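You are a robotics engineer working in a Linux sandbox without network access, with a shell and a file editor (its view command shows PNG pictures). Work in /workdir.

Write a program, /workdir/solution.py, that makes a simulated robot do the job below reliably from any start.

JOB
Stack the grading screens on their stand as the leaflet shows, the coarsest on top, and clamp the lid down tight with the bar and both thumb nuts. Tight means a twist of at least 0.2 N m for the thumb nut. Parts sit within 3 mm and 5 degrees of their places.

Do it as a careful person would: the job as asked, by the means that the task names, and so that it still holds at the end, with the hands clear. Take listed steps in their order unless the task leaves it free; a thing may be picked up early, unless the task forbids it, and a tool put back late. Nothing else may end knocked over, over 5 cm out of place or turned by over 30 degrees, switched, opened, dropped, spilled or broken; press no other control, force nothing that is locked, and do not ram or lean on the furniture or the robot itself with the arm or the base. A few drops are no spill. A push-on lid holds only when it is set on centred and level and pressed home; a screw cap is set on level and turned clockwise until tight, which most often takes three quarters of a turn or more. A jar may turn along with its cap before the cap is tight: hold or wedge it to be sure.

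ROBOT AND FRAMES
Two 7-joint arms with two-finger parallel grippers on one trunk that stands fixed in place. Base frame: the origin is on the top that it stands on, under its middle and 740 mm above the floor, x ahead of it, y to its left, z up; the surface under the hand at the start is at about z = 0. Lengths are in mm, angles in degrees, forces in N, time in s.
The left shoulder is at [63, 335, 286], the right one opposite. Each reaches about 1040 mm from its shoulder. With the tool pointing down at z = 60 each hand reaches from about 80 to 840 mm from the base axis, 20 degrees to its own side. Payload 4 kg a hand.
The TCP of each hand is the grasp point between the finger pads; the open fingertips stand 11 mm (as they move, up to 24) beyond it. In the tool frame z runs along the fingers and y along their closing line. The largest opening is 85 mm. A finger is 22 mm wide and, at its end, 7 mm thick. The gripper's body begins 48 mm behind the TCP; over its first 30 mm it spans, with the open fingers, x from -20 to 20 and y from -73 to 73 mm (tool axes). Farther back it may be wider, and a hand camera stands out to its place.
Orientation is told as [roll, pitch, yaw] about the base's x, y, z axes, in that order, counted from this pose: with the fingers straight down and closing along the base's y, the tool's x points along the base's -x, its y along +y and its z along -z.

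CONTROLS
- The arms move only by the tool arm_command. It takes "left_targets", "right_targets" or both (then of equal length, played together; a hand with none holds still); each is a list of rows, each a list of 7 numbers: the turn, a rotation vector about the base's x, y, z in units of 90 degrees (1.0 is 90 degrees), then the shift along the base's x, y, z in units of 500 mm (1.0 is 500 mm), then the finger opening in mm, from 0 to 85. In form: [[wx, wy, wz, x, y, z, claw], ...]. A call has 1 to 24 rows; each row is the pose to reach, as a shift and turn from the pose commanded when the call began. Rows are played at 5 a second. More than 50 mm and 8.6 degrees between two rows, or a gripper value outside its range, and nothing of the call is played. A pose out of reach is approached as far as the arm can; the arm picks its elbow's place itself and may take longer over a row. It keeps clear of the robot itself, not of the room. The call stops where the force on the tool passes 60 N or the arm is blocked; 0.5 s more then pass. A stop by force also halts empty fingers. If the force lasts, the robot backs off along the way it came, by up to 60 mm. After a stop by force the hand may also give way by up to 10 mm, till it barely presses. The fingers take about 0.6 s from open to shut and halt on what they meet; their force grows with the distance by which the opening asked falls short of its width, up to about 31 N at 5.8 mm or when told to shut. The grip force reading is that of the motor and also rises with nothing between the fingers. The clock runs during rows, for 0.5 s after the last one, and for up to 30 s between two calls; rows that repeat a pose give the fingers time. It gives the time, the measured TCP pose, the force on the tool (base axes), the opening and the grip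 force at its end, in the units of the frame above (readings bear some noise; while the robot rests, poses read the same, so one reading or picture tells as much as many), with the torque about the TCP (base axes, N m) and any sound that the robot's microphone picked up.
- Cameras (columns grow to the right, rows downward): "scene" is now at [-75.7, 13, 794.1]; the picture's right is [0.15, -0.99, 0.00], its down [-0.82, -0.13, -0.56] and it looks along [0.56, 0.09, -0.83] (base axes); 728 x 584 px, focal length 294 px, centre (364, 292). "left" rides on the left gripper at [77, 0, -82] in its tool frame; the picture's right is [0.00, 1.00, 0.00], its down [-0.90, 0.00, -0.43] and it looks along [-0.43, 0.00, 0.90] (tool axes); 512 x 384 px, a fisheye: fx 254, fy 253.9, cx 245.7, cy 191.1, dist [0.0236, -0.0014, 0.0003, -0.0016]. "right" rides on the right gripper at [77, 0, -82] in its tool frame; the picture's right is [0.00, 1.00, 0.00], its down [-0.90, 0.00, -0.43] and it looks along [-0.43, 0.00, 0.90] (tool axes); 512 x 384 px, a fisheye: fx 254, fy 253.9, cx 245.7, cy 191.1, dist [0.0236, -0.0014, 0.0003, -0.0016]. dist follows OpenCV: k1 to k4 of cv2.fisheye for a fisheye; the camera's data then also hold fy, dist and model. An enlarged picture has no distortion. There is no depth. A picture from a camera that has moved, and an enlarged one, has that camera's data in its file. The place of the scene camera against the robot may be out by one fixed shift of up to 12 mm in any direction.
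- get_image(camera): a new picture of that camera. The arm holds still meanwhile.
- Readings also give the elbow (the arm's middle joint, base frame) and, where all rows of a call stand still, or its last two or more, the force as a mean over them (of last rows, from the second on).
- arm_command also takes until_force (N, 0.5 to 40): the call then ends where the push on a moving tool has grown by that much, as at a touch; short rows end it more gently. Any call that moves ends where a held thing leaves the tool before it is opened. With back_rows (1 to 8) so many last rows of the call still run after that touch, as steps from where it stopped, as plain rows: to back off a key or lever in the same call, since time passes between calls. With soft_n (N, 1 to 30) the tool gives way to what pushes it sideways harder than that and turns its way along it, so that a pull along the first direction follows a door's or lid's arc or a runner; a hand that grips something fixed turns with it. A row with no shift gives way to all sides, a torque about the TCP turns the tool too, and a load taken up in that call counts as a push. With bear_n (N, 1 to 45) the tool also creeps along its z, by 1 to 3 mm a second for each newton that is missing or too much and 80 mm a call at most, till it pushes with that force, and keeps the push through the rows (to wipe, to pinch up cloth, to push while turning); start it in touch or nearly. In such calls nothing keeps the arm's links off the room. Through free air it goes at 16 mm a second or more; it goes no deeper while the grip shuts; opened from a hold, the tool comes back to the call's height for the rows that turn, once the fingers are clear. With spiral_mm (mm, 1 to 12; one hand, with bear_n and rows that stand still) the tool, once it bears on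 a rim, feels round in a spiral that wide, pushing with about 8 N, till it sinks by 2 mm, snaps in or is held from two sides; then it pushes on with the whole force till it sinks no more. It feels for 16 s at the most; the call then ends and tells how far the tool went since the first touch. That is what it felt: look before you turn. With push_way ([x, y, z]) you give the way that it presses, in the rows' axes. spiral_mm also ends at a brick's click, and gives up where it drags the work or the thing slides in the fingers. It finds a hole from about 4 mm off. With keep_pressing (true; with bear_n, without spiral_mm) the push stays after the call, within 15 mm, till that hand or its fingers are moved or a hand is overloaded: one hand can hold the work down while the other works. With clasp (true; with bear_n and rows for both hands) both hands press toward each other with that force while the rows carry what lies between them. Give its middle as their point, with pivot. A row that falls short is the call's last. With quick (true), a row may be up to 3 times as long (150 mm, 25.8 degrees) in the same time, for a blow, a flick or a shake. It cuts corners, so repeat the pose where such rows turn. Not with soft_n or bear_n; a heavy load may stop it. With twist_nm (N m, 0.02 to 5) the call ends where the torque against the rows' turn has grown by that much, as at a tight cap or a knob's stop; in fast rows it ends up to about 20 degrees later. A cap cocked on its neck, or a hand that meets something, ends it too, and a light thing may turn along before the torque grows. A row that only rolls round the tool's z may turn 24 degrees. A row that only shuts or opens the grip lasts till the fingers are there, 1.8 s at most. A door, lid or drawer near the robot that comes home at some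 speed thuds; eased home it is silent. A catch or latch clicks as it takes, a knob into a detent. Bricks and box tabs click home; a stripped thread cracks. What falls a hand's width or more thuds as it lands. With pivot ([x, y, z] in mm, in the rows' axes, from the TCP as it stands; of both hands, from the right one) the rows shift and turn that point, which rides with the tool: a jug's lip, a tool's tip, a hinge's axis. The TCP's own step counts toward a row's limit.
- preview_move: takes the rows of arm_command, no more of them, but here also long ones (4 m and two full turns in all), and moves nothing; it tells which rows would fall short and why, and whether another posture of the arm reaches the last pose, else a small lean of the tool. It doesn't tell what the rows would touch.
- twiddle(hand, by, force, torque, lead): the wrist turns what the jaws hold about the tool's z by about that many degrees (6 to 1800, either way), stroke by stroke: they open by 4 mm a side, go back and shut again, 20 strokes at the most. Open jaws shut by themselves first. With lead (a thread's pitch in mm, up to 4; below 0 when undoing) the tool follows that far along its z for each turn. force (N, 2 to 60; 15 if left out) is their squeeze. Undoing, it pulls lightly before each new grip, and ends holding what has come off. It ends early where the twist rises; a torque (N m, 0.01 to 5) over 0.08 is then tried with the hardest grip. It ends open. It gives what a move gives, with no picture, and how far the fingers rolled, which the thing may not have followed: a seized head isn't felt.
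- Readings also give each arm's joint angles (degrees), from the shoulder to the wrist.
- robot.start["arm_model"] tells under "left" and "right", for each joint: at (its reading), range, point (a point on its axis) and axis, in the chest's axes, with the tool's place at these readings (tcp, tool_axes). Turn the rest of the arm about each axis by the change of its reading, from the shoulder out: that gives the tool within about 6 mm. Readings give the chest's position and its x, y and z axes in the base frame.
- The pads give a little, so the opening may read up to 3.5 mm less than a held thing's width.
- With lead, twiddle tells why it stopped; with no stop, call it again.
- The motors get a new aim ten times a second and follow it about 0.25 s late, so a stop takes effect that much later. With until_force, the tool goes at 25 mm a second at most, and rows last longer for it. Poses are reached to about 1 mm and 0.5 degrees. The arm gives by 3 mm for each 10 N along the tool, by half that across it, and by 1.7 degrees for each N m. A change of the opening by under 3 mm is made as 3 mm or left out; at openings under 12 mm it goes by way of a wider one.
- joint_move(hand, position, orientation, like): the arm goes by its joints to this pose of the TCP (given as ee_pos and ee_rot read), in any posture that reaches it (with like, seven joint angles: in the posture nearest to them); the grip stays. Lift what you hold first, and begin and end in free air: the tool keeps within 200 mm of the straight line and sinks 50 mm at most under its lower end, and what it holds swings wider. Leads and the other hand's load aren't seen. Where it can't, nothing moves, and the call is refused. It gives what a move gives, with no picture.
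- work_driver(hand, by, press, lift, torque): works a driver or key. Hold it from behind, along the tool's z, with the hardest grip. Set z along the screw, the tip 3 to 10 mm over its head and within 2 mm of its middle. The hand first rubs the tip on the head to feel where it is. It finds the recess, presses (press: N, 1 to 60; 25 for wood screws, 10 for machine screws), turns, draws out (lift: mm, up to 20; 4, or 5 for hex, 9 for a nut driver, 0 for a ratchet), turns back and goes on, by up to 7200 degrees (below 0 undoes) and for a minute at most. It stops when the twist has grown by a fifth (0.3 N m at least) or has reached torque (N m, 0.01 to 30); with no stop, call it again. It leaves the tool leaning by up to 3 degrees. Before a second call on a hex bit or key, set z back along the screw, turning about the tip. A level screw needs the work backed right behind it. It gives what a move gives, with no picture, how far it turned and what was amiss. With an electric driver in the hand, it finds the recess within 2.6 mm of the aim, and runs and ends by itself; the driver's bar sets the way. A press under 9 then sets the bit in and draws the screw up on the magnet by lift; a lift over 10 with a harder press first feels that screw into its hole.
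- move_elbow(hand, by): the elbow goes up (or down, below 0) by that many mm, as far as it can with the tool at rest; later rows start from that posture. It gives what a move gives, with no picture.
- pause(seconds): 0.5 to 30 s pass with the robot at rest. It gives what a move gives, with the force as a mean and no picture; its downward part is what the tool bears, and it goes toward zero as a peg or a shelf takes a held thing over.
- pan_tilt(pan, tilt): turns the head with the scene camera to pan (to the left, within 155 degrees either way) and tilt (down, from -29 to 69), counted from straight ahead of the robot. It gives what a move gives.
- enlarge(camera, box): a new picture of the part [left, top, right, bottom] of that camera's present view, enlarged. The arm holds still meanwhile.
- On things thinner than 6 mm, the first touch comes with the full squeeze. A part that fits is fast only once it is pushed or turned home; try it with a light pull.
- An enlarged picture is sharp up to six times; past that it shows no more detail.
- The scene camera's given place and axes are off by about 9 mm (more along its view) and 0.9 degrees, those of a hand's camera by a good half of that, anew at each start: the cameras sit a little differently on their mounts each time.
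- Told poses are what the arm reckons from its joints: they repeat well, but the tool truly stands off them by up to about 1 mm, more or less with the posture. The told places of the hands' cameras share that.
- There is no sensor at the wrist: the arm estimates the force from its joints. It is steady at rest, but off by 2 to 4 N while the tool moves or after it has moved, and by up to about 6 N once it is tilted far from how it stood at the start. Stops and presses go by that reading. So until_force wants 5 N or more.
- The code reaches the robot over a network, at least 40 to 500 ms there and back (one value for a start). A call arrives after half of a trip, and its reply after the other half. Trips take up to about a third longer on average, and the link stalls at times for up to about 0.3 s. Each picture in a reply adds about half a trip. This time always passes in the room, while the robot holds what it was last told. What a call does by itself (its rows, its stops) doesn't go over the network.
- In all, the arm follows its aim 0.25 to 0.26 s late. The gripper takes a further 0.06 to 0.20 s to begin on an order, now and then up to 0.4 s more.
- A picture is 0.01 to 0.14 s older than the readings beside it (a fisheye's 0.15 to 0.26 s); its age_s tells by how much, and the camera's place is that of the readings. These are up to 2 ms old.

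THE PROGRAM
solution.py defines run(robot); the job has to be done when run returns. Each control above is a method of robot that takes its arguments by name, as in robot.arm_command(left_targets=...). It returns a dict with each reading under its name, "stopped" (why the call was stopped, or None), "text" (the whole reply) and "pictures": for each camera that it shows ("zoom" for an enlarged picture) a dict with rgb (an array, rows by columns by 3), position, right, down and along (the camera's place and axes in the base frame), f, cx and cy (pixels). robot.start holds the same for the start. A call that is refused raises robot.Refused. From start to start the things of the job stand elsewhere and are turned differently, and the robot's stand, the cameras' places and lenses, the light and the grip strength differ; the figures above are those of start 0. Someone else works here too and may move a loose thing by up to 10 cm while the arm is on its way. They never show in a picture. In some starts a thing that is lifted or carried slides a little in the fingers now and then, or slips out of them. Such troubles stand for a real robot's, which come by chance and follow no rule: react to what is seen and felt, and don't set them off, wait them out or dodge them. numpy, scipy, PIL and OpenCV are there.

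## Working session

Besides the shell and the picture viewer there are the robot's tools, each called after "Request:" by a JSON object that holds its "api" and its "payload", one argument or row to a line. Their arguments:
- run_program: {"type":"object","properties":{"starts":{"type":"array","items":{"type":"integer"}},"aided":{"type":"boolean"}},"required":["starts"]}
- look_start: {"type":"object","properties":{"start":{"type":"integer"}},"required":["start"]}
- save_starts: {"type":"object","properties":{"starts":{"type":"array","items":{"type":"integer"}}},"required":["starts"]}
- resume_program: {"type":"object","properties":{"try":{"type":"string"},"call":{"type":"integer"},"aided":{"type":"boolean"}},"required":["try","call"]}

Start 0 reads:
time: 0.0
left_ee_pos: [543.4, -2.6, 331.1]
left_ee_rot: [0.0, 0.0, 0.0]
left_force: [0.0, 0.0, 0.0]
left_torque: [0.0, 0.0, 0.0]
left_gripper_width: 85.1
left_gripper_force: 0.0
left_joint angles: [27.9, 41.9, -18.5, 42.3, 12.3, 97.1, 139.7]
left_elbow: [309.9, 203.8, 600.0]
right_ee_pos: [275.6, -367.4, 365.2]
right_ee_rot: [0.0, 0.0, 0.0]
right_force: [0.0, 0.0, 0.0]
right_torque: [0.0, 0.0, 0.0]
right_gripper_width: 85.1
right_gripper_force: 0.2
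right_joint angles: [-82.9, -22.3, -44.5, 105.7, -15.4, 90.6, -139.5]
right_elbow: [33.1, -168.0, 672.9]
chest position: [0.0, -0.0, 285.8]
chest axes: [[1.0, 0.0, 0.0], [0.0, 1.0, 0.0], [0.0, 0.0, 1.0]]
head pan, tilt: [8.8, 55.7]
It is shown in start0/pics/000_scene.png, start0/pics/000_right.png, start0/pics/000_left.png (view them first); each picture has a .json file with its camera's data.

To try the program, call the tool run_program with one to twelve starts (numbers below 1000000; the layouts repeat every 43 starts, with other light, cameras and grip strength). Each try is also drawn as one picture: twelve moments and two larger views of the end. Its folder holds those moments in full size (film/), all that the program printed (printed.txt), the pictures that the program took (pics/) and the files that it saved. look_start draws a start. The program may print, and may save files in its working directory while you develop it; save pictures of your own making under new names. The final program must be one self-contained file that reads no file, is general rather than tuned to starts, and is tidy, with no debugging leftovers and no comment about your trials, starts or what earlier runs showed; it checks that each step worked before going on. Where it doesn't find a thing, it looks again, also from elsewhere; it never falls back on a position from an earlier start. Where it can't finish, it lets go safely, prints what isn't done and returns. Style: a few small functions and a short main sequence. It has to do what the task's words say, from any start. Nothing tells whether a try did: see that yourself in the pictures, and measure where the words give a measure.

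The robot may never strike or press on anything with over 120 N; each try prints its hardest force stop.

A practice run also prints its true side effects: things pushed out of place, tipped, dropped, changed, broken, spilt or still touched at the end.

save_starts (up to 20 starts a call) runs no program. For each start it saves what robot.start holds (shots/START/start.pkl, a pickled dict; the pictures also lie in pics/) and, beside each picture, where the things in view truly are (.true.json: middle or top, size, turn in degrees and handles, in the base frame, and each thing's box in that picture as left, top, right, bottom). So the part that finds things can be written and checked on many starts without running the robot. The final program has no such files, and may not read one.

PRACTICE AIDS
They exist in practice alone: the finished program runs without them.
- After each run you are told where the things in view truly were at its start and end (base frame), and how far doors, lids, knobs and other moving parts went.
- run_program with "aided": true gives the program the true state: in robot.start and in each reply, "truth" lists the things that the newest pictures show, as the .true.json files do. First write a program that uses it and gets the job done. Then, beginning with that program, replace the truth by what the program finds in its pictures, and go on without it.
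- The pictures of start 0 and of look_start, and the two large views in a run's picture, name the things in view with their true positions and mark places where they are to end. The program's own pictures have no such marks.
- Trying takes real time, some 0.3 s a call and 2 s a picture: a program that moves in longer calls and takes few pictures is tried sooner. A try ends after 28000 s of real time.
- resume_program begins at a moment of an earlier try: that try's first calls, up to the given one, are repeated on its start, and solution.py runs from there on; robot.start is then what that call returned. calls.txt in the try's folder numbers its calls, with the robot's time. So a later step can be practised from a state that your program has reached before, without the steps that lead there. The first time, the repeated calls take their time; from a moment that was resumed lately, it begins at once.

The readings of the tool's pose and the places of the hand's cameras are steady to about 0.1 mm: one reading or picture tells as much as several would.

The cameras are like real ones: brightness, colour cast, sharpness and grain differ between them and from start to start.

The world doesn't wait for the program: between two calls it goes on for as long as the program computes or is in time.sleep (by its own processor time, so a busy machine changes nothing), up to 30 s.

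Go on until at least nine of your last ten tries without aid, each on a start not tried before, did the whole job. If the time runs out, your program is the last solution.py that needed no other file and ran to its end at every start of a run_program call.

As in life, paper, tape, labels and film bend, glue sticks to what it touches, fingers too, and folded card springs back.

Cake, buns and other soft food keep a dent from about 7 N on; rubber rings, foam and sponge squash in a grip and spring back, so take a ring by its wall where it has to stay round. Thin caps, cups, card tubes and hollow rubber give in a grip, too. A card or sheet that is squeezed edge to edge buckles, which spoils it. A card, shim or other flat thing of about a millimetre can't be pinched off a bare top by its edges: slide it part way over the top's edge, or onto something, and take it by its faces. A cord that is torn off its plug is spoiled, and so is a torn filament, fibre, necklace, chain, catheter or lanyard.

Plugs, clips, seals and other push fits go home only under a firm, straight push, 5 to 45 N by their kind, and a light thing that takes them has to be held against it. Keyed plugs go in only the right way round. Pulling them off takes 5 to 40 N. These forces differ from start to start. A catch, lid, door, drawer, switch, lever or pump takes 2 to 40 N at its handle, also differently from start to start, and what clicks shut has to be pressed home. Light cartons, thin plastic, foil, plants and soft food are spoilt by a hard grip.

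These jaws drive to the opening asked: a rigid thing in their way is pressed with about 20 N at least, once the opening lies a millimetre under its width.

```bash
cd /workdir; ls -laR . | head -50; cat start0/pics/*.json; nproc; free -g; python3 -c "import cv2, scipy, numpy; print(cv2.__version__, scipy.__version__, numpy.__version__)"; pip list 2>/dev/null
```

```text
.:
total 16
drwxr-xr-x  4 agent agent 4096 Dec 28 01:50 .
drwxr-xr-x 22 root  root  4096 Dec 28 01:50 ..
drwxr-xr-x  2 agent agent 4096 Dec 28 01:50 pics
drwxr-xr-x  3 agent agent 4096 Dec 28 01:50 start0

./pics:
total 8
drwxr-xr-x 2 agent agent 4096 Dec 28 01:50 .
drwxr-xr-x 4 agent agent 4096 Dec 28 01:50 ..

./start0:
total 12
drwxr-xr-x 3 agent agent 4096 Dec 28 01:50 .
drwxr-xr-x 4 agent agent 4096 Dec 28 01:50 ..
drwxr-xr-x 2 agent agent 4096 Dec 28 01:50 pics

./start0/pics:
total 1260
drwxr-xr-x 2 agent agent   4096 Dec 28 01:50 .
drwxr-xr-x 3 agent agent   4096 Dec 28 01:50 ..
-rw-r--r-- 1 agent agent    268 Jan  1  1970 000_left.json
-rw-r--r-- 1 agent agent 305253 Jan  1  1970 000_left.png
-rw-r--r-- 1 agent agent    268 Jan  1  1970 000_right.json
-rw-r--r-- 1 agent agent 317358 Jan  1  1970 000_right.png
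-rw-r--r-- 1 agent agent    193 Jan  1  1970 000_scene.json
-rw-r--r-- 1 agent agent 639293 Jan  1  1970 000_scene.png
{"position": [467.1, -1.4, 412.9], "right": [0.0007, 1.0, 0.0021], "down": [0.9027, -0.0015, 0.4302], "along": [0.4302, 0.0016, -0.9027], "f": 254.0, "cx": 245.7, "cy": 191.1, "fy": 253.9, "dist": [0.0236, -0.0014, 0.0003, -0.0016], "model": "fisheye", "age_s": 0.171}{"position": [198.8, -367.1, 447.3], "right": [0.0012, 1.0, 0.002], "down": [0.9032, -0.002, 0.4291], "along": [0.4291, 0.0013, -0.9032], "f": 254.0, "cx": 245.7, "cy": 191.1, "fy": 253.9, "dist": [0.0236, -0.0014, 0.0003, -0.0016], "model": "fisheye", "age_s": 0.212}{"position": [-75.7, 13.0, 794.1], "right": [0.1525, -0.9883, 0.0], "down": [-0.8166, -0.126, -0.5632], "along": [0.5566, 0.0859, -0.8263], "f": 294.0, "cx": 364.0, "cy": 292.0, "age_s": 0.045}2
               total        used        free      shared  buff/cache   available
Mem:               3           0           3           0           0           3
Swap:              0           0           0
4.12.0 1.16.1 2.3.5
```

View /workdir/start0/pics/000_scene.png

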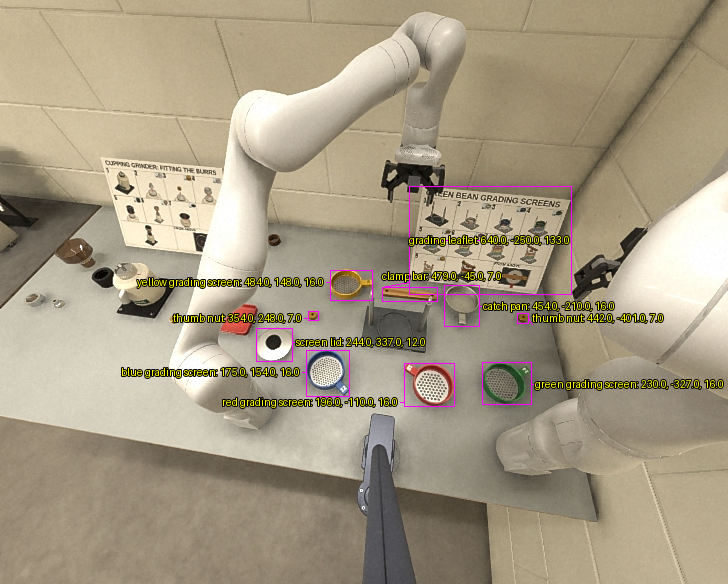

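View /workdir/start0/pics/000_left.png

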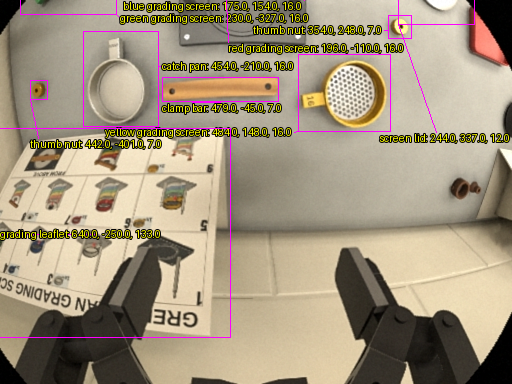

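View /workdir/start0/pics/000_right.png

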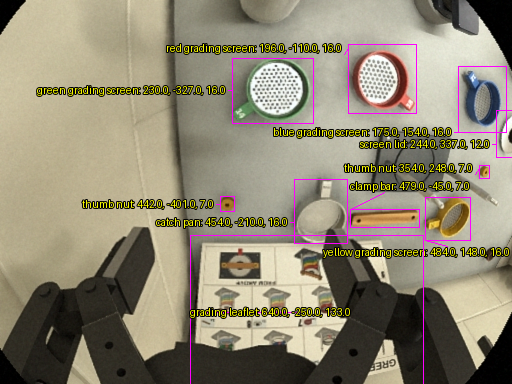

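Request:
{"api": "save_starts", "payload": {
  "starts": [0,1,2,3,4,5,6,7,8,9,10,11,12,13,14,15,16,17,18,19]
}}

```text
shots/0: start.pkl, pics/000_scene.true.json, pics/000_right.true.json, pics/000_left.true.json
shots/1: start.pkl, pics/000_scene.true.json, pics/000_right.true.json, pics/000_left.true.json
shots/2: start.pkl, pics/000_scene.true.json, pics/000_right.true.json, pics/000_left.true.json
shots/3: start.pkl, pics/000_scene.true.json, pics/000_right.true.json, pics/000_left.true.json
shots/4: start.pkl, pics/000_scene.true.json, pics/000_right.true.json, pics/000_left.true.json
shots/5: start.pkl, pics/000_scene.true.json, pics/000_right.true.json, pics/000_left.true.json
shots/6: start.pkl, pics/000_scene.true.json, pics/000_right.true.json, pics/000_left.true.json
shots/7: start.pkl, pics/000_scene.true.json, pics/000_right.true.json, pics/000_left.true.json
shots/8: start.pkl, pics/000_scene.true.json, pics/000_right.true.json, pics/000_left.true.json
shots/9: start.pkl, pics/000_scene.true.json, pics/000_right.true.json, pics/000_left.true.json
shots/10: start.pkl, pics/000_scene.true.json, pics/000_right.true.json, pics/000_left.true.json
shots/11: start.pkl, pics/000_scene.true.json, pics/000_right.true.json, pics/000_left.true.json
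shots/12: start.pkl, pics/000_scene.true.json, pics/000_right.true.json, pics/000_left.true.json
shots/13: start.pkl, pics/000_scene.true.json, pics/000_right.true.json, pics/000_left.true.json
shots/14: start.pkl, pics/000_scene.true.json, pics/000_right.true.json, pics/000_left.true.json
shots/15: start.pkl, pics/000_scene.true.json, pics/000_right.true.json, pics/000_left.true.json
shots/16: start.pkl, pics/000_scene.true.json, pics/000_right.true.json, pics/000_left.true.json
shots/17: start.pkl, pics/000_scene.true.json, pics/000_right.true.json, pics/000_left.true.json
shots/18: start.pkl, pics/000_scene.true.json, pics/000_right.true.json, pics/000_left.true.json
shots/19: start.pkl, pics/000_scene.true.json, pics/000_right.true.json, pics/000_left.true.json
```

```bash
cd /workdir; cat > solution.py <<'E'
from PIL import Image
def run(robot):
    s=robot.start
    for k,v in s.items():
        if k not in('pictures',): print(k, v)
    for box in ([405,180,580,305],[410,200,495,260],[485,200,575,260],[405,245,495,305],[480,245,570,305],[350,270,450,360],[300,340,460,410]):
        r=robot.enlarge(camera='scene',box=box)
        print(r['text'])
        print({k:(v.shape if k=='rgb' else v) for k,v in r['pictures']['zoom'].items()})
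E
```

```text
(no output)
```

Request:
{"api": "run_program", "payload": {
  "starts": [0],
  "aided": true
}}

```text
start 0: the program ran to its end; ended at 4 s after 7 calls; force stops 0; side effects: none; picture: runs/002_start0/film.png
truly, at the start (base frame, mm): catch pan middle [454.0, -210.0, 16.0], turned -90.0 degrees; blue grading screen middle [175.0, 154.0, 16.0], turned -38.0 degrees; green grading screen middle [230.0, -327.0, 16.0], turned 34.0 degrees; yellow grading screen middle [484.0, 148.0, 16.0], turned 12.0 degrees; red grading screen middle [196.0, -110.0, 16.0], turned 151.0 degrees; screen lid middle [244.0, 337.0, 12.0], turned -163.0 degrees; clamp bar middle [479.0, -45.0, 7.0], turned 92.0 degrees; thumb nut middle [354.0, 248.0, 7.0], turned 69.0 degrees; thumb nut middle [442.0, -401.0, 7.0], turned 24.0 degrees; grading leaflet middle [640.0, -250.0, 133.0], turned -90.0 degrees
truly, at the end (base frame, mm): catch pan middle [454.0, -210.0, 16.0], turned -90.0 degrees; blue grading screen middle [175.0, 154.0, 16.0], turned -38.0 degrees; green grading screen middle [230.0, -327.0, 16.0], turned 34.0 degrees; yellow grading screen middle [484.0, 148.0, 16.0], turned 12.0 degrees; red grading screen middle [196.0, -110.0, 16.0], turned 151.0 degrees; screen lid middle [244.0, 337.0, 12.0], turned -163.0 degrees; clamp bar middle [479.0, -45.0, 7.0], turned 92.0 degrees; thumb nut middle [354.0, 248.0, 7.0], turned 69.0 degrees; thumb nut middle [442.0, -401.0, 7.0], turned 24.0 degrees; grading leaflet middle [640.0, -250.0, 133.0], turned -90.0 degrees
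, 389.0], [275.8, -367.4, 221.5]], 'axis': [[0.0, 0.0, 1.0], [0.9924, 0.1232, 0.0], [0.0468, -0.3772, -0.925], [0.6283, 0.731, -0.2663], [-0.7602, 0.6496, -0.0101], [0.6497, 0.7602, -0.0005], [0.0006, 0.0002, 1.0]], 'slides': [False, False, False, False, False, False, False], 'tcp': [275.7, -367.4, 79.5], 'tool_axes': [[-1.0, 0.0005, 0.0006], [0.0005, 1.0, -0.0002], [-0.0006, -0.0002, -1.0]]}}
4.16 times; it has an f, cx and cy of its own
{'position': array([-75.7,  13. , 794.1]), 'right': array([ 0.1525, -0.9883,  0.    ]), 'down': array([-0.8166, -0.126 , -0.5632]), 'along': array([ 0.5566,  0.0859, -0.8263]), 'f': 1222.9, 'cx': -170.6, 'cy': 497.9, 'age_s': 0.035, 'rgb': (584, 728, 3)}
8.56 times; it has an f, cx and cy of its own
{'position': array([-75.7,  13. , 794.1]), 'right': array([ 0.1525, -0.9883,  0.    ]), 'down': array([-0.8166, -0.126 , -0.5632]), 'along': array([ 0.5566,  0.0859, -0.8263]), 'f': 2517.8, 'cx': -394.0, 'cy': 823.0, 'age_s': 0.043, 'rgb': (584, 728, 3)}
8.09 times; it has an f, cx and cy of its own
{'position': array([-75.7,  13. , 794.1]), 'right': array([ 0.1525, -0.9883,  0.    ]), 'down': array([-0.8166, -0.126 , -0.5632]), 'along': array([ 0.5566,  0.0859, -0.8263]), 'f': 2377.9, 'cx': -978.8, 'cy': 793.5, 'age_s': 0.015, 'rgb': (584, 728, 3)}
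8.09 times; it has an f, cx and cy of its own
{'position': array([-75.7,  13. , 794.1]), 'right': array([ 0.1525, -0.9883,  0.    ]), 'down': array([-0.8166, -0.126 , -0.5632]), 'along': array([ 0.5566,  0.0859, -0.8263]), 'f': 2377.9, 'cx': -331.6, 'cy': 429.5, 'age_s': 0.041, 'rgb': (584, 728, 3)}
8.09 times; it has an f, cx and cy of its own
{'position': array([-75.7,  13. , 794.1]), 'right': array([ 0.1525, -0.9883,  0.    ]), 'down': array([-0.8166, -0.126 , -0.5632]), 'along': array([ 0.5566,  0.0859, -0.8263]), 'f': 2377.9, 'cx': -938.3, 'cy': 429.5, 'age_s': 0.04, 'rgb': (584, 728, 3)}
6.49 times; it has an f, cx and cy of its own
{'position': array([-75.7,  13. , 794.1]), 'right': array([ 0.1525, -0.9883,  0.    ]), 'down': array([-0.8166, -0.126 , -0.5632]), 'along': array([ 0.5566,  0.0859, -0.8263]), 'f': 1907.6, 'cx': 130.4, 'cy': 142.8, 'age_s': 0.025, 'rgb': (584, 728, 3)}
4.55 times; it has an f, cx and cy of its own
{'position': array([-75.7,  13. , 794.1]), 'right': array([ 0.1525, -0.9883,  0.    ]), 'down': array([-0.8166, -0.126 , -0.5632]), 'along': array([ 0.5566,  0.0859, -0.8263]), 'f': 1337.6, 'cx': 291.2, 'cy': -85.6, 'age_s': 0.04, 'rgb': (584, 728, 3)}
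```

```bash
cd /workdir; ls -R runs | head -50; head -c 6000 runs/002_start0/printed.txt; cat shots/0/pics/000_scene.true.json
```

```text
runs:
002_start0

runs/002_start0:
calls.txt
film
film.png
pics
printed.txt
solution.py

runs/002_start0/film:
00_0s.png
01_0s.png
02_0s.png
03_0s.png
04_0s.png
05_0s.png
06_4s.png
07_4s.png
08_4s.png
09_4s.png
10_4s.png
11_4s.png

runs/002_start0/pics:
000_left.json
000_left.png
000_right.json
000_right.png
000_scene.json
000_scene.png
001_zoom.json
001_zoom.png
002_zoom.json
002_zoom.png
003_zoom.json
003_zoom.png
004_zoom.json
004_zoom.png
005_zoom.json
005_zoom.png
006_zoom.json
006_zoom.png
007_zoom.json
007_zoom.png
stopped None
text time: 0.0
left_ee_pos: [543.4, -2.6, 331.1]
left_ee_rot: [0.0, 0.0, 0.0]
left_force: [0.0, 0.0, 0.0]
left_torque: [0.0, 0.0, 0.0]
left_gripper_width: 85.1
left_gripper_force: 0.0
left_joint angles: [27.9, 41.9, -18.5, 42.3, 12.3, 97.1, 139.7]
left_elbow: [309.9, 203.8, 600.0]
right_ee_pos: [275.6, -367.4, 365.2]
right_ee_rot: [0.0, 0.0, 0.0]
right_force: [0.0, 0.0, 0.0]
right_torque: [0.0, 0.0, 0.0]
right_gripper_width: 85.1
right_gripper_force: 0.2
right_joint angles: [-82.9, -22.3, -44.5, 105.7, -15.4, 90.6, -139.5]
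right_elbow: [33.1, -168.0, 672.9]
chest position: [0.0, -0.0, 285.8]
chest axes: [[1.0, 0.0, 0.0], [0.0, 1.0, 0.0], [0.0, 0.0, 1.0]]
head pan, tilt: [8.8, 55.7]
time 0.0
left_ee_pos [543.4, -2.6, 331.1]
left_ee_rot [0.0, 0.0, 0.0]
left_force [0.0, 0.0, 0.0]
left_torque [0.0, 0.0, 0.0]
left_gripper_width 85.1
left_gripper_force 0.0
left_joint angles [27.9, 41.9, -18.5, 42.3, 12.3, 97.1, 139.7]
left_elbow [309.9, 203.8, 600.0]
right_ee_pos [275.6, -367.4, 365.2]
right_ee_rot [0.0, 0.0, 0.0]
right_force [0.0, 0.0, 0.0]
right_torque [0.0, 0.0, 0.0]
right_gripper_width 85.1
right_gripper_force 0.2
right_joint angles [-82.9, -22.3, -44.5, 105.7, -15.4, 90.6, -139.5]
right_elbow [33.1, -168.0, 672.9]
chest position [0.0, -0.0, 285.8]
chest axes [[1.0, 0.0, 0.0], [0.0, 1.0, 0.0], [0.0, 0.0, 1.0]]
head pan, tilt [8.8, 55.7]
truth [{'name': 'catch pan', 'centre': [454.0, -210.0, 16.0], 'size': [103.0, 138.0, 32.0], 'yaw': -90.0, 'tilt': 0, 'foot_top_z': [0.0, 32.0]}, {'name': 'blue grading screen', 'centre': [175.0, 154.0, 16.0], 'size': [103.0, 138.0, 32.0], 'yaw': -38.0, 'tilt': 0, 'foot_top_z': [0.0, 32.0]}, {'name': 'green grading screen', 'centre': [230.0, -327.0, 16.0], 'size': [103.0, 138.0, 32.0], 'yaw': 34.0, 'tilt': 0, 'foot_top_z': [0.0, 32.0]}, {'name': 'yellow grading screen', 'centre': [484.0, 148.0, 16.0], 'size': [103.0, 138.0, 32.0], 'yaw': 12.0, 'tilt': 0, 'foot_top_z': [0.0, 32.0]}, {'name': 'red grading screen', 'centre': [196.0, -110.0, 16.0], 'size': [103.0, 138.0, 32.0], 'yaw': 151.0, 'tilt': 0, 'foot_top_z': [0.0, 32.0]}, {'name': 'screen lid', 'centre': [244.0, 337.0, 12.0], 'size': [104.0, 104.0, 24.0], 'yaw': -163.0, 'tilt': 0, 'foot_top_z': [0.0, 24.0]}, {'name': 'clamp bar', 'centre': [479.0, -45.0, 7.0], 'size': [178.0, 28.0, 14.0], 'yaw': 92.0, 'tilt':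 0, 'foot_top_z': [0.0, 14.0]}, {'name': 'thumb nut', 'centre': [354.0, 248.0, 7.0], 'size': [27.0, 27.0, 14.0], 'yaw': 69.0, 'tilt': 0, 'foot_top_z': [0.0, 14.0]}, {'name': 'thumb nut', 'centre': [442.0, -401.0, 7.0], 'size': [27.0, 27.0, 14.0], 'yaw': 24.0, 'tilt': 0, 'foot_top_z': [0.0, 14.0]}, {'name': 'grading leaflet', 'centre': [640.0, -250.0, 133.0], 'size': [420.0, 193.0, 265.0], 'yaw': -90.0, 'tilt': 0, 'foot_top_z': [0.0, 265.0]}]
arm_model {'left': {'at': [27.89, 41.92, -18.49, 42.29, 12.34, 97.13, 139.7], 'range': [[-175.0, 175.0], [-126.0, 126.0], [-175.0, 175.0], [2.0, 145.0], [-175.0, 175.0], [-117.0, 117.0], [-175.0, 175.0]], 'point': [[60.0, 330.0, -128.3], [62.5, 334.8, 0.0], [189.7, 274.6, 156.6], [309.8, 204.2, 314.5], [463.3, 65.8, 341.7], [543.4, -2.3, 354.9], [543.3, -2.4, 187.4]], 'axis': [[0.0, 0.0, -1.0], [0.4678, 0.8838, 0.0], [0.5905, -0.3125, 0.7441], [0.6522, 0.7279, -0.2118], [0.7567, -0.6419, 0.1242], [0.6469, 0.7626, 0.0002], [0.0002, 0.0001, -1.0]], 'slides': [False, False, False, False, False, False, False], 'tcp': [543.3, -2.4, 45.4], 'tool_axes': [[-1.0, 0.0001, -0.0002], [0.0001, 1.0, 0.0001], [0.0002, 0.0001, -1.0]]}, 'right': {'at': [-82.92, -22.34, -44.48, 105.74, -15.42, 90.59, -139.51], 'range': [[-175.0, 175.0], [-126.0, 126.0], [-175.0, 175.0], [2.0, 145.0], [-175.0, 175.0], [-117.0, 117.0], [-175.0, 175.0]], 'point': [[60.0, -330.0, -128.3], [54.7, -330.7, 0.0], [38.5, -252.1, 194.6], [32.6, -168.1, 387.5], [195.1, -298.8, 387.9], [275.7, -367.5, 389.0], [275.8, -367.4, 221.5]], 'axis': [[0.0, 0.0, 1.0], [0.9924, 0.1232, 0.0], [0.0468, -0.3772, -0.925], [0.6283, 0.731, -0.2663], [-0.7602, 0.6496, -0.0101], [0.6497, 0.7602, -0.0005], [0.0006, 0.0002, 1.0]], 'slides': [False, False, False, False, False, False, False], 'tcp': [275.7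, -367.4, 79.5], 'tool_axes': [[-1.0, 0.0005, 0.0006], [0.0005, 1.0, -0.0002], [-0.0006, -0.0002, -1.0]]}}
4.16 times; it has an f, cx and cy of its own
{'position': array([-75.7,  13. , 794.1]), 'right': array([ 0.1525, -0.9883,  0.    ]), 'down': array([-0.8166, -0.126 , -0.5632]), 'along': array([ 0.5566,  0.0859, -0.8263]), 'f': 1222.9, 'cx': -170.6, 'cy': 497.9, 'age_s': 0.035, 'rgb': (584, 728, 3)}
8.56 times; it has an f, cx and cy of its own
{'position': array([-75.7,  13. , 794.1]), 'right': array([ 0.1525, -0.9883,  0.    ]), 'down': array([-0.8166, -0.126 , -0.5632]), 'along': array([ 0.5566,  0.0859, -0.8263]), 'f': 2517.8, 'cx': -394.0, 'cy': 823.0, 'age_s': 0.043, 'rgb': (584, 728, 3)}
8.09 times; it has an f, cx and cy of its own
{'position': array([-75.7,  13. , 794.1]), 'right': array([ 0.1525, -0.9883,  0.    ]), 'down': array([-0.8166, -0.126 , -0.5632]), 'along': array([ 0.5566,  0.0859, -0.8263]), 'f': 2377.9, 'cx': -978.8, 'cy': 793.5, 'age_s': 0.015, 'rgb': (584, 728, 3)}
8.09 times; it has an f, cx and cy of its own
{'position': array([-75.7,  13. , 794.1]), 'right': array([ 0.1525, -0.9883,  0.    ]), 'down': array([-0.8166, -0.126 , -0.5632]), 'along': array([ 0.5566,  0.0859, -0.8263]), 'f': 2377.9, 'cx': -331.6, 'cy': 429.5, 'age_s': 0.041, 'rgb': (584, 728, 3)}
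8.09 times; it has an f, cx and cy of its own
{'position': array([-75.7,  13. , 794.1]), 'right': array([ 0.1525, -0.9883,  0.    ]), 'down': array([-0.8166, -0.126 , -0.5632]), 'along': array([ 0.5566,  0.0859, -0.8263]), 'f': 2377.9, 'cx': -938.3, 'cy': 429.5, 'age_s': 0.04, 'rgb': (584, 728, 3)}
6.49 times; it has an f, cx and cy of its own
{'position': array([-75.7,  13. , 794.1]), 'right': array([ 0.1525, -0.9883,  0.    ]), 'down': array([-0.8166, -0.126 , -0.5632]), 'along': array([ 0.5566,  0.0859, -0.8263]), 'f': 1907.6, '{"time_s": 0.0, "things": [{"name": "catch pan", "centre": [454.0, -210.0, 16.0], "size": [103.0, 138.0, 32.0], "yaw": -90.0, "tilt": 0, "foot_top_z": [0.0, 32.0], "box": [444, 285, 479, 326]}, {"name": "blue grading screen", "centre": [175.0, 154.0, 16.0], "size": [103.0, 138.0, 32.0], "yaw": -38.0, "tilt": 0, "foot_top_z": [0.0, 32.0], "box": [306, 350, 349, 396]}, {"name": "green grading screen", "centre": [230.0, -327.0, 16.0], "size": [103.0, 138.0, 32.0], "yaw": 34.0, "tilt": 0, "foot_top_z": [0.0, 32.0], "box": [482, 362, 531, 404]}, {"name": "yellow grading screen", "centre": [484.0, 148.0, 16.0], "size": [103.0, 138.0, 32.0], "yaw": 12.0, "tilt": 0, "foot_top_z": [0.0, 32.0], "box": [330, 270, 372, 300]}, {"name": "red grading screen", "centre": [196.0, -110.0, 16.0], "size": [103.0, 138.0, 32.0], "yaw": 151.0, "tilt": 0, "foot_top_z": [0.0, 32.0], "box": [404, 363, 454, 406]}, {"name": "screen lid", "centre": [244.0, 337.0, 12.0], "size": [104.0, 104.0, 24.0], "yaw": -163.0, "tilt": 0, "foot_top_z": [0.0, 24.0], "box": [256, 328, 292, 361]}, {"name": "clamp bar", "centre": [479.0, -45.0, 7.0], "size": [178.0, 28.0, 14.0], "yaw": 92.0, "tilt": 0, "foot_top_z": [0.0, 14.0], "box": [382, 287, 437, 301]}, {"name": "thumb nut", "centre": [354.0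, 248.0, 7.0], "size": [27.0, 27.0, 14.0], "yaw": 69.0, "tilt": 0, "foot_top_z": [0.0, 14.0], "box": [308, 311, 318, 320]}, {"name": "thumb nut", "centre": [442.0, -401.0, 7.0], "size": [27.0, 27.0, 14.0], "yaw": 24.0, "tilt": 0, "foot_top_z": [0.0, 14.0], "box": [517, 313, 528, 323]}, {"name": "grading leaflet", "centre": [640.0, -250.0, 133.0], "size": [420.0, 193.0, 265.0], "yaw": -90.0, "tilt": 0, "foot_top_z": [0.0, 265.0], "box": [409, 186, 571, 294]}]}
```

View /workdir/runs/002_start0/pics/001_zoom.png

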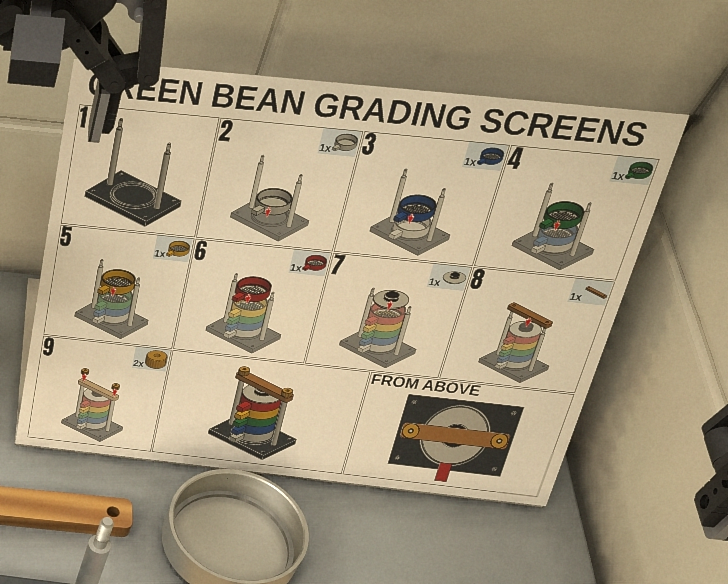

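View /workdir/runs/002_start0/pics/006_zoom.png

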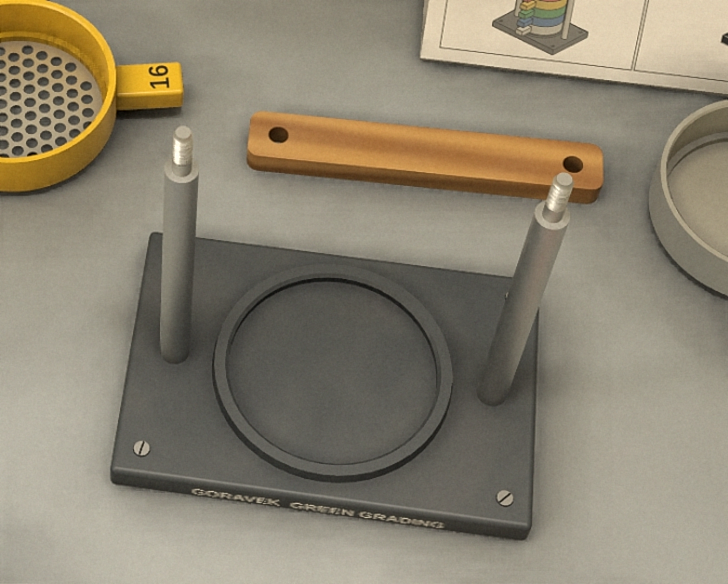

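View /workdir/runs/002_start0/film.png

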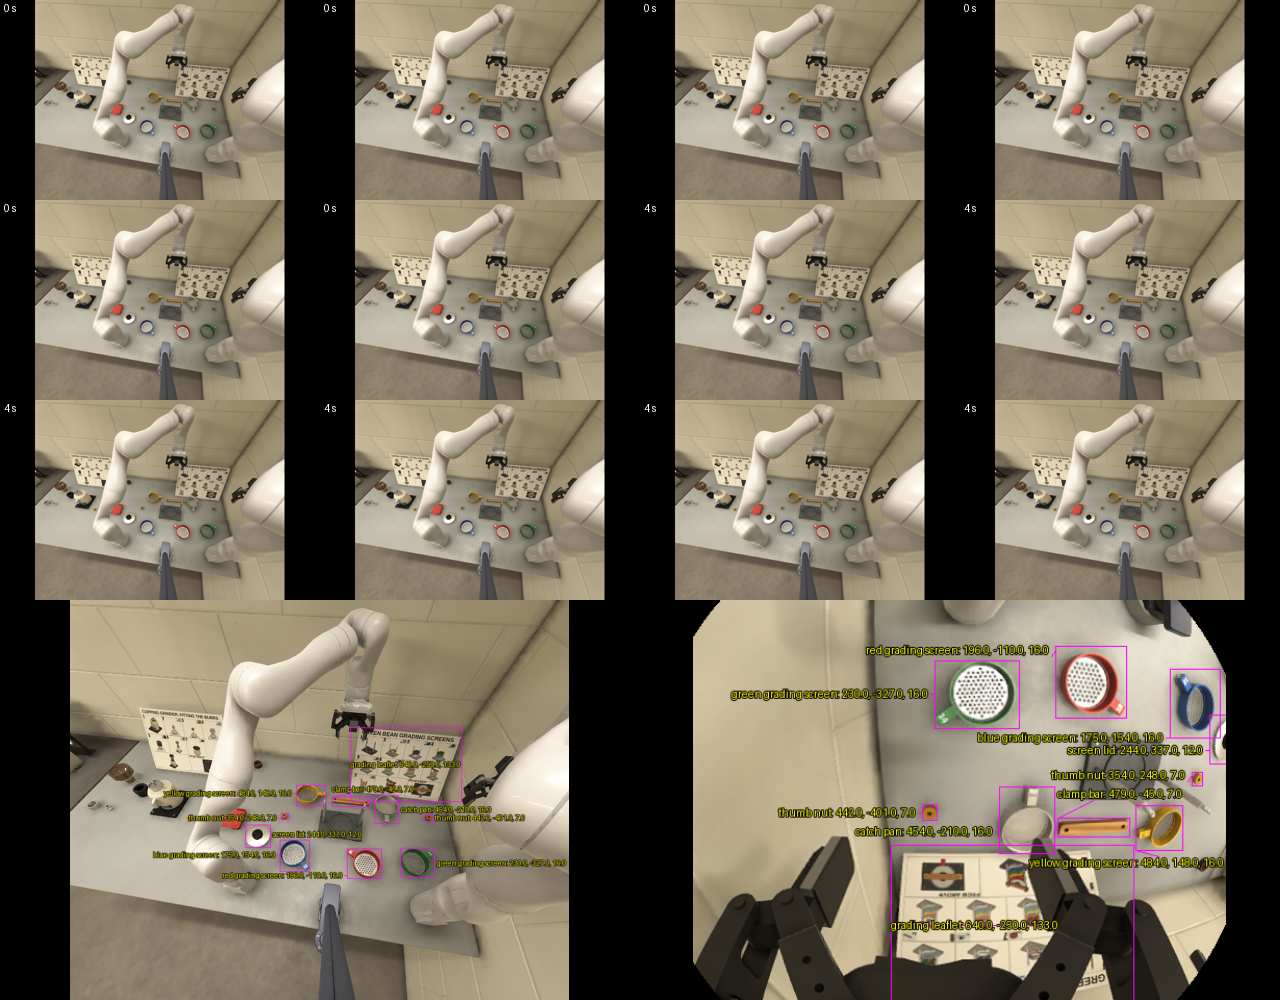

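```bash
cd /workdir; cat > mont.py <<'E'
import sys
from PIL import Image
def mont(files,out,cols=2,scale=1.0,crop=None):
    ims=[Image.open(f).convert('RGB') for f in files]
    if crop: ims=[i.crop(crop) for i in ims]
    ims=[i.resize((int(i.width*scale),int(i.height*scale)),Image.LANCZOS) for i in ims]
    w=max(i.width for i in ims);h=max(i.height for i in ims)
    rows=(len(ims)+cols-1)//cols
    M=Image.new('RGB',(w*cols,h*rows))
    for k,i in enumerate(ims): M.paste(i,((k%cols)*w,(k//cols)*h))
    M.save(out)
if __name__=='__main__':
    mont(sys.argv[4:],sys.argv[1],int(sys.argv[2]),float(sys.argv[3]))
E
python3 mont.py /tmp/m1.png 3 0.9 shots/{1,2,3,4,5,6}/pics/000_scene.png
python3 mont.py /tmp/m2.png 3 0.9 shots/{7,8,9,10,11,12}/pics/000_scene.png
python3 - <<'E'
import pickle,json
for s in range(20):
    d=pickle.load(open(f'shots/{s}/start.pkl','rb'))
    T={}
    for c in('scene','left','right'):
        for t in json.load(open(f'shots/{s}/pics/000_{c}.true.json'))['things']:
            T[(t['name'],tuple(t['centre']))]=t
    print(s,d['left_ee_pos'],d['left_ee_rot'],d['right_ee_pos'],d['right_ee_rot'],d['head pan, tilt'] if 'head pan, tilt' in d else d.keys(), d['pictures']['scene']['position'],d['pictures']['scene']['f'])
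    print('   ','; '.join(f"{t['name'].replace(' grading screen','')} {[int(x) for x in t['centre']]} {int(t['yaw'])} {[int(x) for x in t['size']]}" for t in T.values()))
E
```

```text
0 [543.4, -2.6, 331.1] [0.0, 0.0, 0.0] [275.6, -367.4, 365.2] [0.0, 0.0, 0.0] [8.8, 55.7] [-75.7  13.  794.1] 294.0
    catch pan [454, -210, 16] -90 [103, 138, 32]; blue [175, 154, 16] -38 [103, 138, 32]; green [230, -327, 16] 34 [103, 138, 32]; yellow [484, 148, 16] 12 [103, 138, 32]; red [196, -110, 16] 151 [103, 138, 32]; screen lid [244, 337, 12] -163 [104, 104, 24]; clamp bar [479, -45, 7] 92 [178, 28, 14]; thumb nut [354, 248, 7] 69 [27, 27, 14]; thumb nut [442, -401, 7] 24 [27, 27, 14]; grading leaflet [640, -250, 133] -90 [420, 193, 265]
1 [457.2, -48.4, 371.5] [0.0, 0.0, 0.0] [339.9, -423.9, 386.2] [0.0, 0.0, 0.1] [-3.3, 62.7] [-85.3  -4.3 784.2] 332.2
    catch pan [458, -221, 16] -93 [103, 138, 32]; blue [319, 195, 16] 66 [103, 138, 32]; green [302, -377, 16] 95 [103, 138, 32]; yellow [642, 70, 16] -137 [103, 138, 32]; red [219, -195, 16] 62 [103, 138, 32]; screen lid [311, 350, 12] -175 [104, 104, 24]; clamp bar [171, 28, 7] -47 [178, 28, 14]; thumb nut [450, 125, 7] -28 [27, 27, 14]; thumb nut [423, -314, 7] 44 [27, 27, 14]; grading leaflet [640, -250, 133] -90 [420, 193, 265]
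2 [456.8, -52.8, 422.8] [0.0, 0.0, 0.0] [422.1, -464.0, 387.3] [0.0, -0.1, -0.1] [-20.1, 54.5] [-78.3 -29.8 795.8] 311.3
    catch pan [746, -395, 16] -52 [103, 138, 32]; blue [340, -367, 16] 141 [103, 138, 32]; green [638, -679, 16] 14 [103, 138, 32]; yellow [443, -71, 16] 0 [103, 138, 32]; red [466, -532, 16] -131 [103, 138, 32]; screen lid [208, -190, 12] -53 [104, 104, 24]; clamp bar [634, -168, 7] 26 [178, 28, 14]; thumb nut [339, 31, 7] -160 [27, 27, 14]; thumb nut [873, -498, 7] 133 [27, 27, 14]
3 [455.6, -63.4, 371.3] [0.0, 0.0, 0.1] [400.0, -547.3, 373.5] [0.0, 0.0, 0.0] [-20.9, 55.6] [-80.2 -30.4 794.2] 366.0
    catch pan [741, -392, 16] -33 [103, 138, 32]; blue [392, -213, 16] -53 [103, 138, 32]; green [680, -742, 16] 99 [103, 138, 32]; yellow [567, -31, 16] 148 [103, 138, 32]; red [493, -533, 16] 39 [103, 138, 32]; screen lid [218, -175, 12] -95 [104, 104, 24]; clamp bar [506, -152, 7] -39 [178, 28, 14]; thumb nut [369, -377, 7] 45 [27, 27, 14]; thumb nut [590, -499, 7] 39 [27, 27, 14]
4 [459.8, -9.2, 385.4] [0.0, 0.0, 0.0] [276.1, -366.9, 380.8] [0.2, 0.0, 0.1] [-3.5, 61.2] [-82.9  -4.7 786.3] 283.8
    catch pan [409, -225, 16] -100 [103, 138, 32]; blue [456, 206, 16] 153 [103, 138, 32]; green [217, -361, 16] -179 [103, 138, 32]; yellow [464, 15, 16] -12 [103, 138, 32]; red [156, -123, 16] -158 [103, 138, 32]; screen lid [213, 106, 12] -61 [104, 104, 24]; clamp bar [636, 115, 7] -108 [178, 28, 14]; thumb nut [211, 282, 7] 155 [27, 27, 14]; thumb nut [358, -402, 7] -166 [27, 27, 14]; grading leaflet [640, -250, 133] -90 [420, 193, 265]
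5 [540.5, 56.1, 337.4] [0.0, 0.0, 0.1] [303.8, -345.0, 346.4] [0.0, 0.0, 0.0] [5.1, 61.4] [-83.4   6.7 786. ] 304.9
    catch pan [459, -145, 16] -90 [103, 138, 32]; blue [191, 34, 16] 177 [103, 138, 32]; green [258, -312, 16] -117 [103, 138, 32]; yellow [520, 324, 16] -149 [103, 138, 32]; red [190, -124, 16] -98 [103, 138, 32]; screen lid [350, 372, 12] -89 [104, 104, 24]; clamp bar [483, 24, 7] 72 [178, 28, 14]; thumb nut [484, 196, 7] 156 [27, 27, 14]; thumb nut [388, -332, 7] 53 [27, 27, 14]; grading leaflet [643, -195, 133] -89 [420, 193, 265]
6 [452.4, 83.0, 356.2] [-0.1, 0.0, 0.1] [276.2, -255.7, 437.5] [-0.1, 0.0, 0.0] [9.5, 64.3] [-88.8  11.9 782.1] 331.5
    catch pan [170, -30, 16] -91 [103, 138, 32]; blue [253, 204, 16] -99 [103, 138, 32]; green [373, -310, 16] -80 [103, 138, 32]; yellow [513, 197, 16] -91 [103, 138, 32]; red [259, -165, 16] -78 [103, 138, 32]; screen lid [239, 337, 12] 177 [104, 104, 24]; clamp bar [538, 44, 7] -175 [178, 28, 14]; thumb nut [140, 57, 7] -41 [27, 27, 14]; thumb nut [419, -150, 7] 170 [27, 27, 14]
7 [541.1, -53.9, 308.3] [0.0, -0.1, 0.0] [404.5, -479.3, 352.5] [0.0, 0.0, 0.0] [-33.6, 47.3] [-79.8 -53.2 807.4] 285.1
    catch pan [736, -379, 16] -116 [103, 138, 32]; blue [421, -57, 16] -102 [103, 138, 32]; green [642, -710, 16] -8 [103, 138, 32]; yellow [429, -382, 16] 69 [103, 138, 32]; red [544, -549, 16] 95 [103, 138, 32]; screen lid [319, -254, 12] -49 [104, 104, 24]; clamp bar [598, -111, 7] -169 [178, 28, 14]; thumb nut [480, -193, 7] -133 [27, 27, 14]; thumb nut [909, -506, 7] -148 [27, 27, 14]; worn ring burr [407, 223, 11] -45 [50, 43, 22]
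8 [459.4, 25.5, 384.7] [0.0, -0.1, 0.0] [398.2, -369.6, 374.4] [0.0, 0.0, 0.1] [4.9, 61.4] [-83.3   6.5 786. ] 346.0
    catch pan [408, -195, 16] -90 [103, 138, 32]; blue [176, 165, 16] 4 [103, 138, 32]; green [239, -278, 16] 112 [103, 138, 32]; yellow [486, 203, 16] -67 [103, 138, 32]; red [148, -63, 16] 159 [103, 138, 32]; screen lid [198, 389, 12] -98 [104, 104, 24]; clamp bar [508, 63, 7] 170 [178, 28, 14]; thumb nut [335, 367, 7] -104 [27, 27, 14]; thumb nut [284, -99, 7] 176 [27, 27, 14]; grading leaflet [597, -209, 133] -91 [420, 193, 265]
9 [367.3, 82.5, 373.1] [0.0, -0.1, -0.1] [355.9, -291.0, 381.6] [0.0, 0.0, 0.0] [-5.2, 61.3] [-83.4  -7.  786. ] 300.6
    catch pan [436, -189, 16] -90 [103, 138, 32]; blue [226, 157, 16] 8 [103, 138, 32]; green [335, -366, 16] 44 [103, 138, 32]; yellow [483, 267, 16] -98 [103, 138, 32]; red [139, -65, 16] -18 [103, 138, 32]; screen lid [223, 325, 12] 13 [104, 104, 24]; clamp bar [505, 134, 7] -177 [178, 28, 14]; thumb nut [363, 220, 7] 71 [27, 27, 14]; thumb nut [469, -82, 7] -136 [27, 27, 14]; grading leaflet [646, -263, 133] -89 [420, 193, 265]
10 [459.7, -22.9, 374.7] [-0.1, 0.0, 0.1] [323.6, -327.0, 417.3] [0.0, 0.0, 0.0] [-1.4, 64.2] [-87.5  -1.8 782.4] 313.4
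    catch pan [403, -160, 16] -95 [103, 138, 32]; blue [128, 124, 16] 142 [103, 138, 32]; green [229, -317, 16] -69 [103, 138, 32]; yellow [503, 235, 16] 64 [103, 138, 32]; red [174, -136, 16] -106 [103, 138, 32]; screen lid [374, 399, 12] -173 [104, 104, 24]; clamp bar [510, 73, 7] 165 [178, 28, 14]; thumb nut [311, 232, 7] -7 [27, 27, 14]; thumb nut [422, -386, 7] 129 [27, 27, 14]; grading leaflet [595, -195, 133] -89 [420, 193, 265]
11 [457.8, 44.1, 410.5] [0.0, 0.0, 0.1] [376.2, -391.1, 404.6] [-0.1, 0.1, 0.1] [-1.7, 60.0] [-81.   -2.4 787.9] 338.4
    catch pan [459, -195, 16] -90 [103, 138, 32]; blue [281, 168, 16] -96 [103, 138, 32]; green [229, -307, 16] -51 [103, 138, 32]; yellow [523, 222, 16] 41 [103, 138, 32]; red [184, -72, 16] -106 [103, 138, 32]; screen lid [253, 311, 12] -89 [104, 104, 24]; clamp bar [534, 32, 7] -18 [178, 28, 14]; thumb nut [399, 182, 7] -73 [27, 27, 14]; thumb nut [326, -141, 7] -141 [27, 27, 14]; grading leaflet [640, -250, 133] -90 [420, 193, 265]
12 [543.0, -14.6, 308.3] [0.0, 0.0, 0.0] [378.4, -481.7, 395.6] [0.0, 0.0, 0.0] [-20.6, 62.5] [-89.7 -26.4 784.5] 299.3
    catch pan [403, -396, 16] -108 [103, 138, 32]; blue [173, -46, 16] 78 [103, 138, 32]; green [346, -564, 16] 109 [103, 138, 32]; yellow [497, 0, 16] 174 [103, 138, 32]; red [226, -391, 16] 166 [103, 138, 32]; screen lid [301, 137, 12] 161 [104, 104, 24]; clamp bar [511, -157, 7] 36 [178, 28, 14]; thumb nut [387, -77, 7] 89 [27, 27, 14]; thumb nut [157, -561, 7] 85 [27, 27, 14]; grading leaflet [640, -450, 133] -90 [420, 193, 265]; worn ring burr [646, 270, 11] -90 [50, 43, 22]
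13 [459.0, -28.3, 371.2] [0.0, 0.0, 0.0] [342.7, -422.4, 429.5] [0.1, -0.1, -0.2] [-1.7, 63.7] [-86.8  -2.2 782.9] 349.1
    catch pan [453, -212, 16] -94 [103, 138, 32]; blue [216, 124, 16] -56 [103, 138, 32]; green [214, -344, 16] 21 [103, 138, 32]; yellow [477, 200, 16] 71 [103, 138, 32]; red [151, -88, 16] 150 [103, 138, 32]; screen lid [211, 331, 12] 39 [104, 104, 24]; clamp bar [472, -1, 7] -90 [178, 28, 14]; thumb nut [410, 362, 7] -22 [27, 27, 14]; thumb nut [431, -395, 7] -146 [27, 27, 14]; grading leaflet [642, -250, 133] -91 [420, 193, 265]
14 [459.8, 11.2, 411.2] [0.0, -0.1, 0.0] [461.5, -424.6, 356.3] [0.0, 0.0, 0.1] [5.7, 66.8] [-92.1   6.7 779.2] 329.4
    catch pan [427, -275, 16] 9 [103, 138, 32]; blue [268, 192, 16] 85 [103, 138, 32]; green [268, -325, 16] 157 [103, 138, 32]; yellow [526, 211, 16] -27 [103, 138, 32]; red [161, -4, 16] -153 [103, 138, 32]; screen lid [305, 335, 12] 104 [104, 104, 24]; clamp bar [473, -64, 7] -97 [178, 28, 14]; thumb nut [407, 148, 7] 171 [27, 27, 14]; thumb nut [319, -158, 7] 103 [27, 27, 14]; grading leaflet [620, -246, 133] -91 [420, 193, 265]
15 [458.3, -32.8, 407.3] [0.0, 0.0, -0.1] [404.2, -479.3, 390.2] [0.0, 0.0, 0.1] [-23.8, 53.4] [-78.9 -35.7 797.7] 288.0
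    catch pan [745, -379, 16] -45 [103, 138, 32]; blue [340, -390, 16] -108 [103, 138, 32]; green [647, -660, 16] 93 [103, 138, 32]; yellow [513, -2, 16] -59 [103, 138, 32]; red [469, -506, 16] 131 [103, 138, 32]; screen lid [272, -123, 12] 129 [104, 104, 24]; clamp bar [595, -218, 7] 151 [178, 28, 14]; thumb nut [261, -288, 7] 13 [27, 27, 14]; thumb nut [815, -557, 7] -5 [27, 27, 14]
16 [457.8, 41.5, 428.8] [0.0, 0.0, 0.0] [430.0, -332.6, 401.6] [0.0, 0.0, 0.0] [-2.3, 62.6] [-85.1  -2.9 784.4] 350.9
    catch pan [406, -209, 16] 127 [103, 138, 32]; blue [294, 175, 16] -90 [103, 138, 32]; green [217, -343, 16] 63 [103, 138, 32]; yellow [584, 239, 16] 132 [103, 138, 32]; red [185, 26, 16] 171 [103, 138, 32]; screen lid [383, 301, 12] -89 [104, 104, 24]; clamp bar [483, 38, 7] -86 [178, 28, 14]; thumb nut [114, 231, 7] -177 [27, 27, 14]; thumb nut [241, -188, 7] 30 [27, 27, 14]; grading leaflet [623, -246, 133] -89 [420, 193, 265]
17 [543.3, -8.7, 340.9] [0.0, 0.0, 0.1] [362.7, -403.8, 355.5] [-0.1, 0.0, 0.3] [-2.8, 59.9] [-80.9  -3.9 788.1] 303.8
    catch pan [442, -269, 16] -76 [103, 138, 32]; blue [255, 189, 16] 113 [103, 138, 32]; green [219, 6, 16] 152 [103, 138, 32]; yellow [559, 195, 16] -106 [103, 138, 32]; red [258, -239, 16] -155 [103, 138, 32]; screen lid [243, 350, 12] 78 [104, 104, 24]; clamp bar [478, -41, 7] -88 [178, 28, 14]; thumb nut [414, 254, 7] 87 [27, 27, 14]; thumb nut [370, -453, 7] 69 [27, 27, 14]; grading leaflet [643, -254, 133] -92 [420, 193, 265]
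18 [458.2, -36.4, 389.6] [0.0, 0.0, -0.1] [362.6, -533.4, 415.4] [-0.1, 0.1, 0.2] [-21.4, 56.7] [-81.9 -30.6 792.5] 357.6
    catch pan [826, -546, 16] 53 [103, 138, 32]; blue [310, -403, 16] 70 [103, 138, 32]; green [575, -712, 16] -45 [103, 138, 32]; yellow [548, 29, 16] 157 [103, 138, 32]; red [660, -483, 16] -36 [103, 138, 32]; screen lid [211, -178, 12] -108 [104, 104, 24]; clamp bar [596, -128, 7] -116 [178, 28, 14]; thumb nut [384, -202, 7] -42 [27, 27, 14]; thumb nut [482, -464, 7] 102 [27, 27, 14]
19 [459.8, 9.6, 429.7] [-0.1, -0.1, 0.0] [366.9, -401.1, 425.7] [0.0, 0.0, 0.1] [-3.0, 60.4] [-81.7  -4.2 787.3] 293.6
    catch pan [454, -186, 16] -84 [103, 138, 32]; blue [175, 144, 16] 167 [103, 138, 32]; green [291, -370, 16] -45 [103, 138, 32]; yellow [597, 86, 16] 105 [103, 138, 32]; red [227, -163, 16] 122 [103, 138, 32]; screen lid [323, 321, 12] 101 [104, 104, 24]; clamp bar [481, -10, 7] -90 [178, 28, 14]; thumb nut [435, -22, 7] 166 [27, 27, 14]; thumb nut [452, -291, 7] -15 [27, 27, 14]
```

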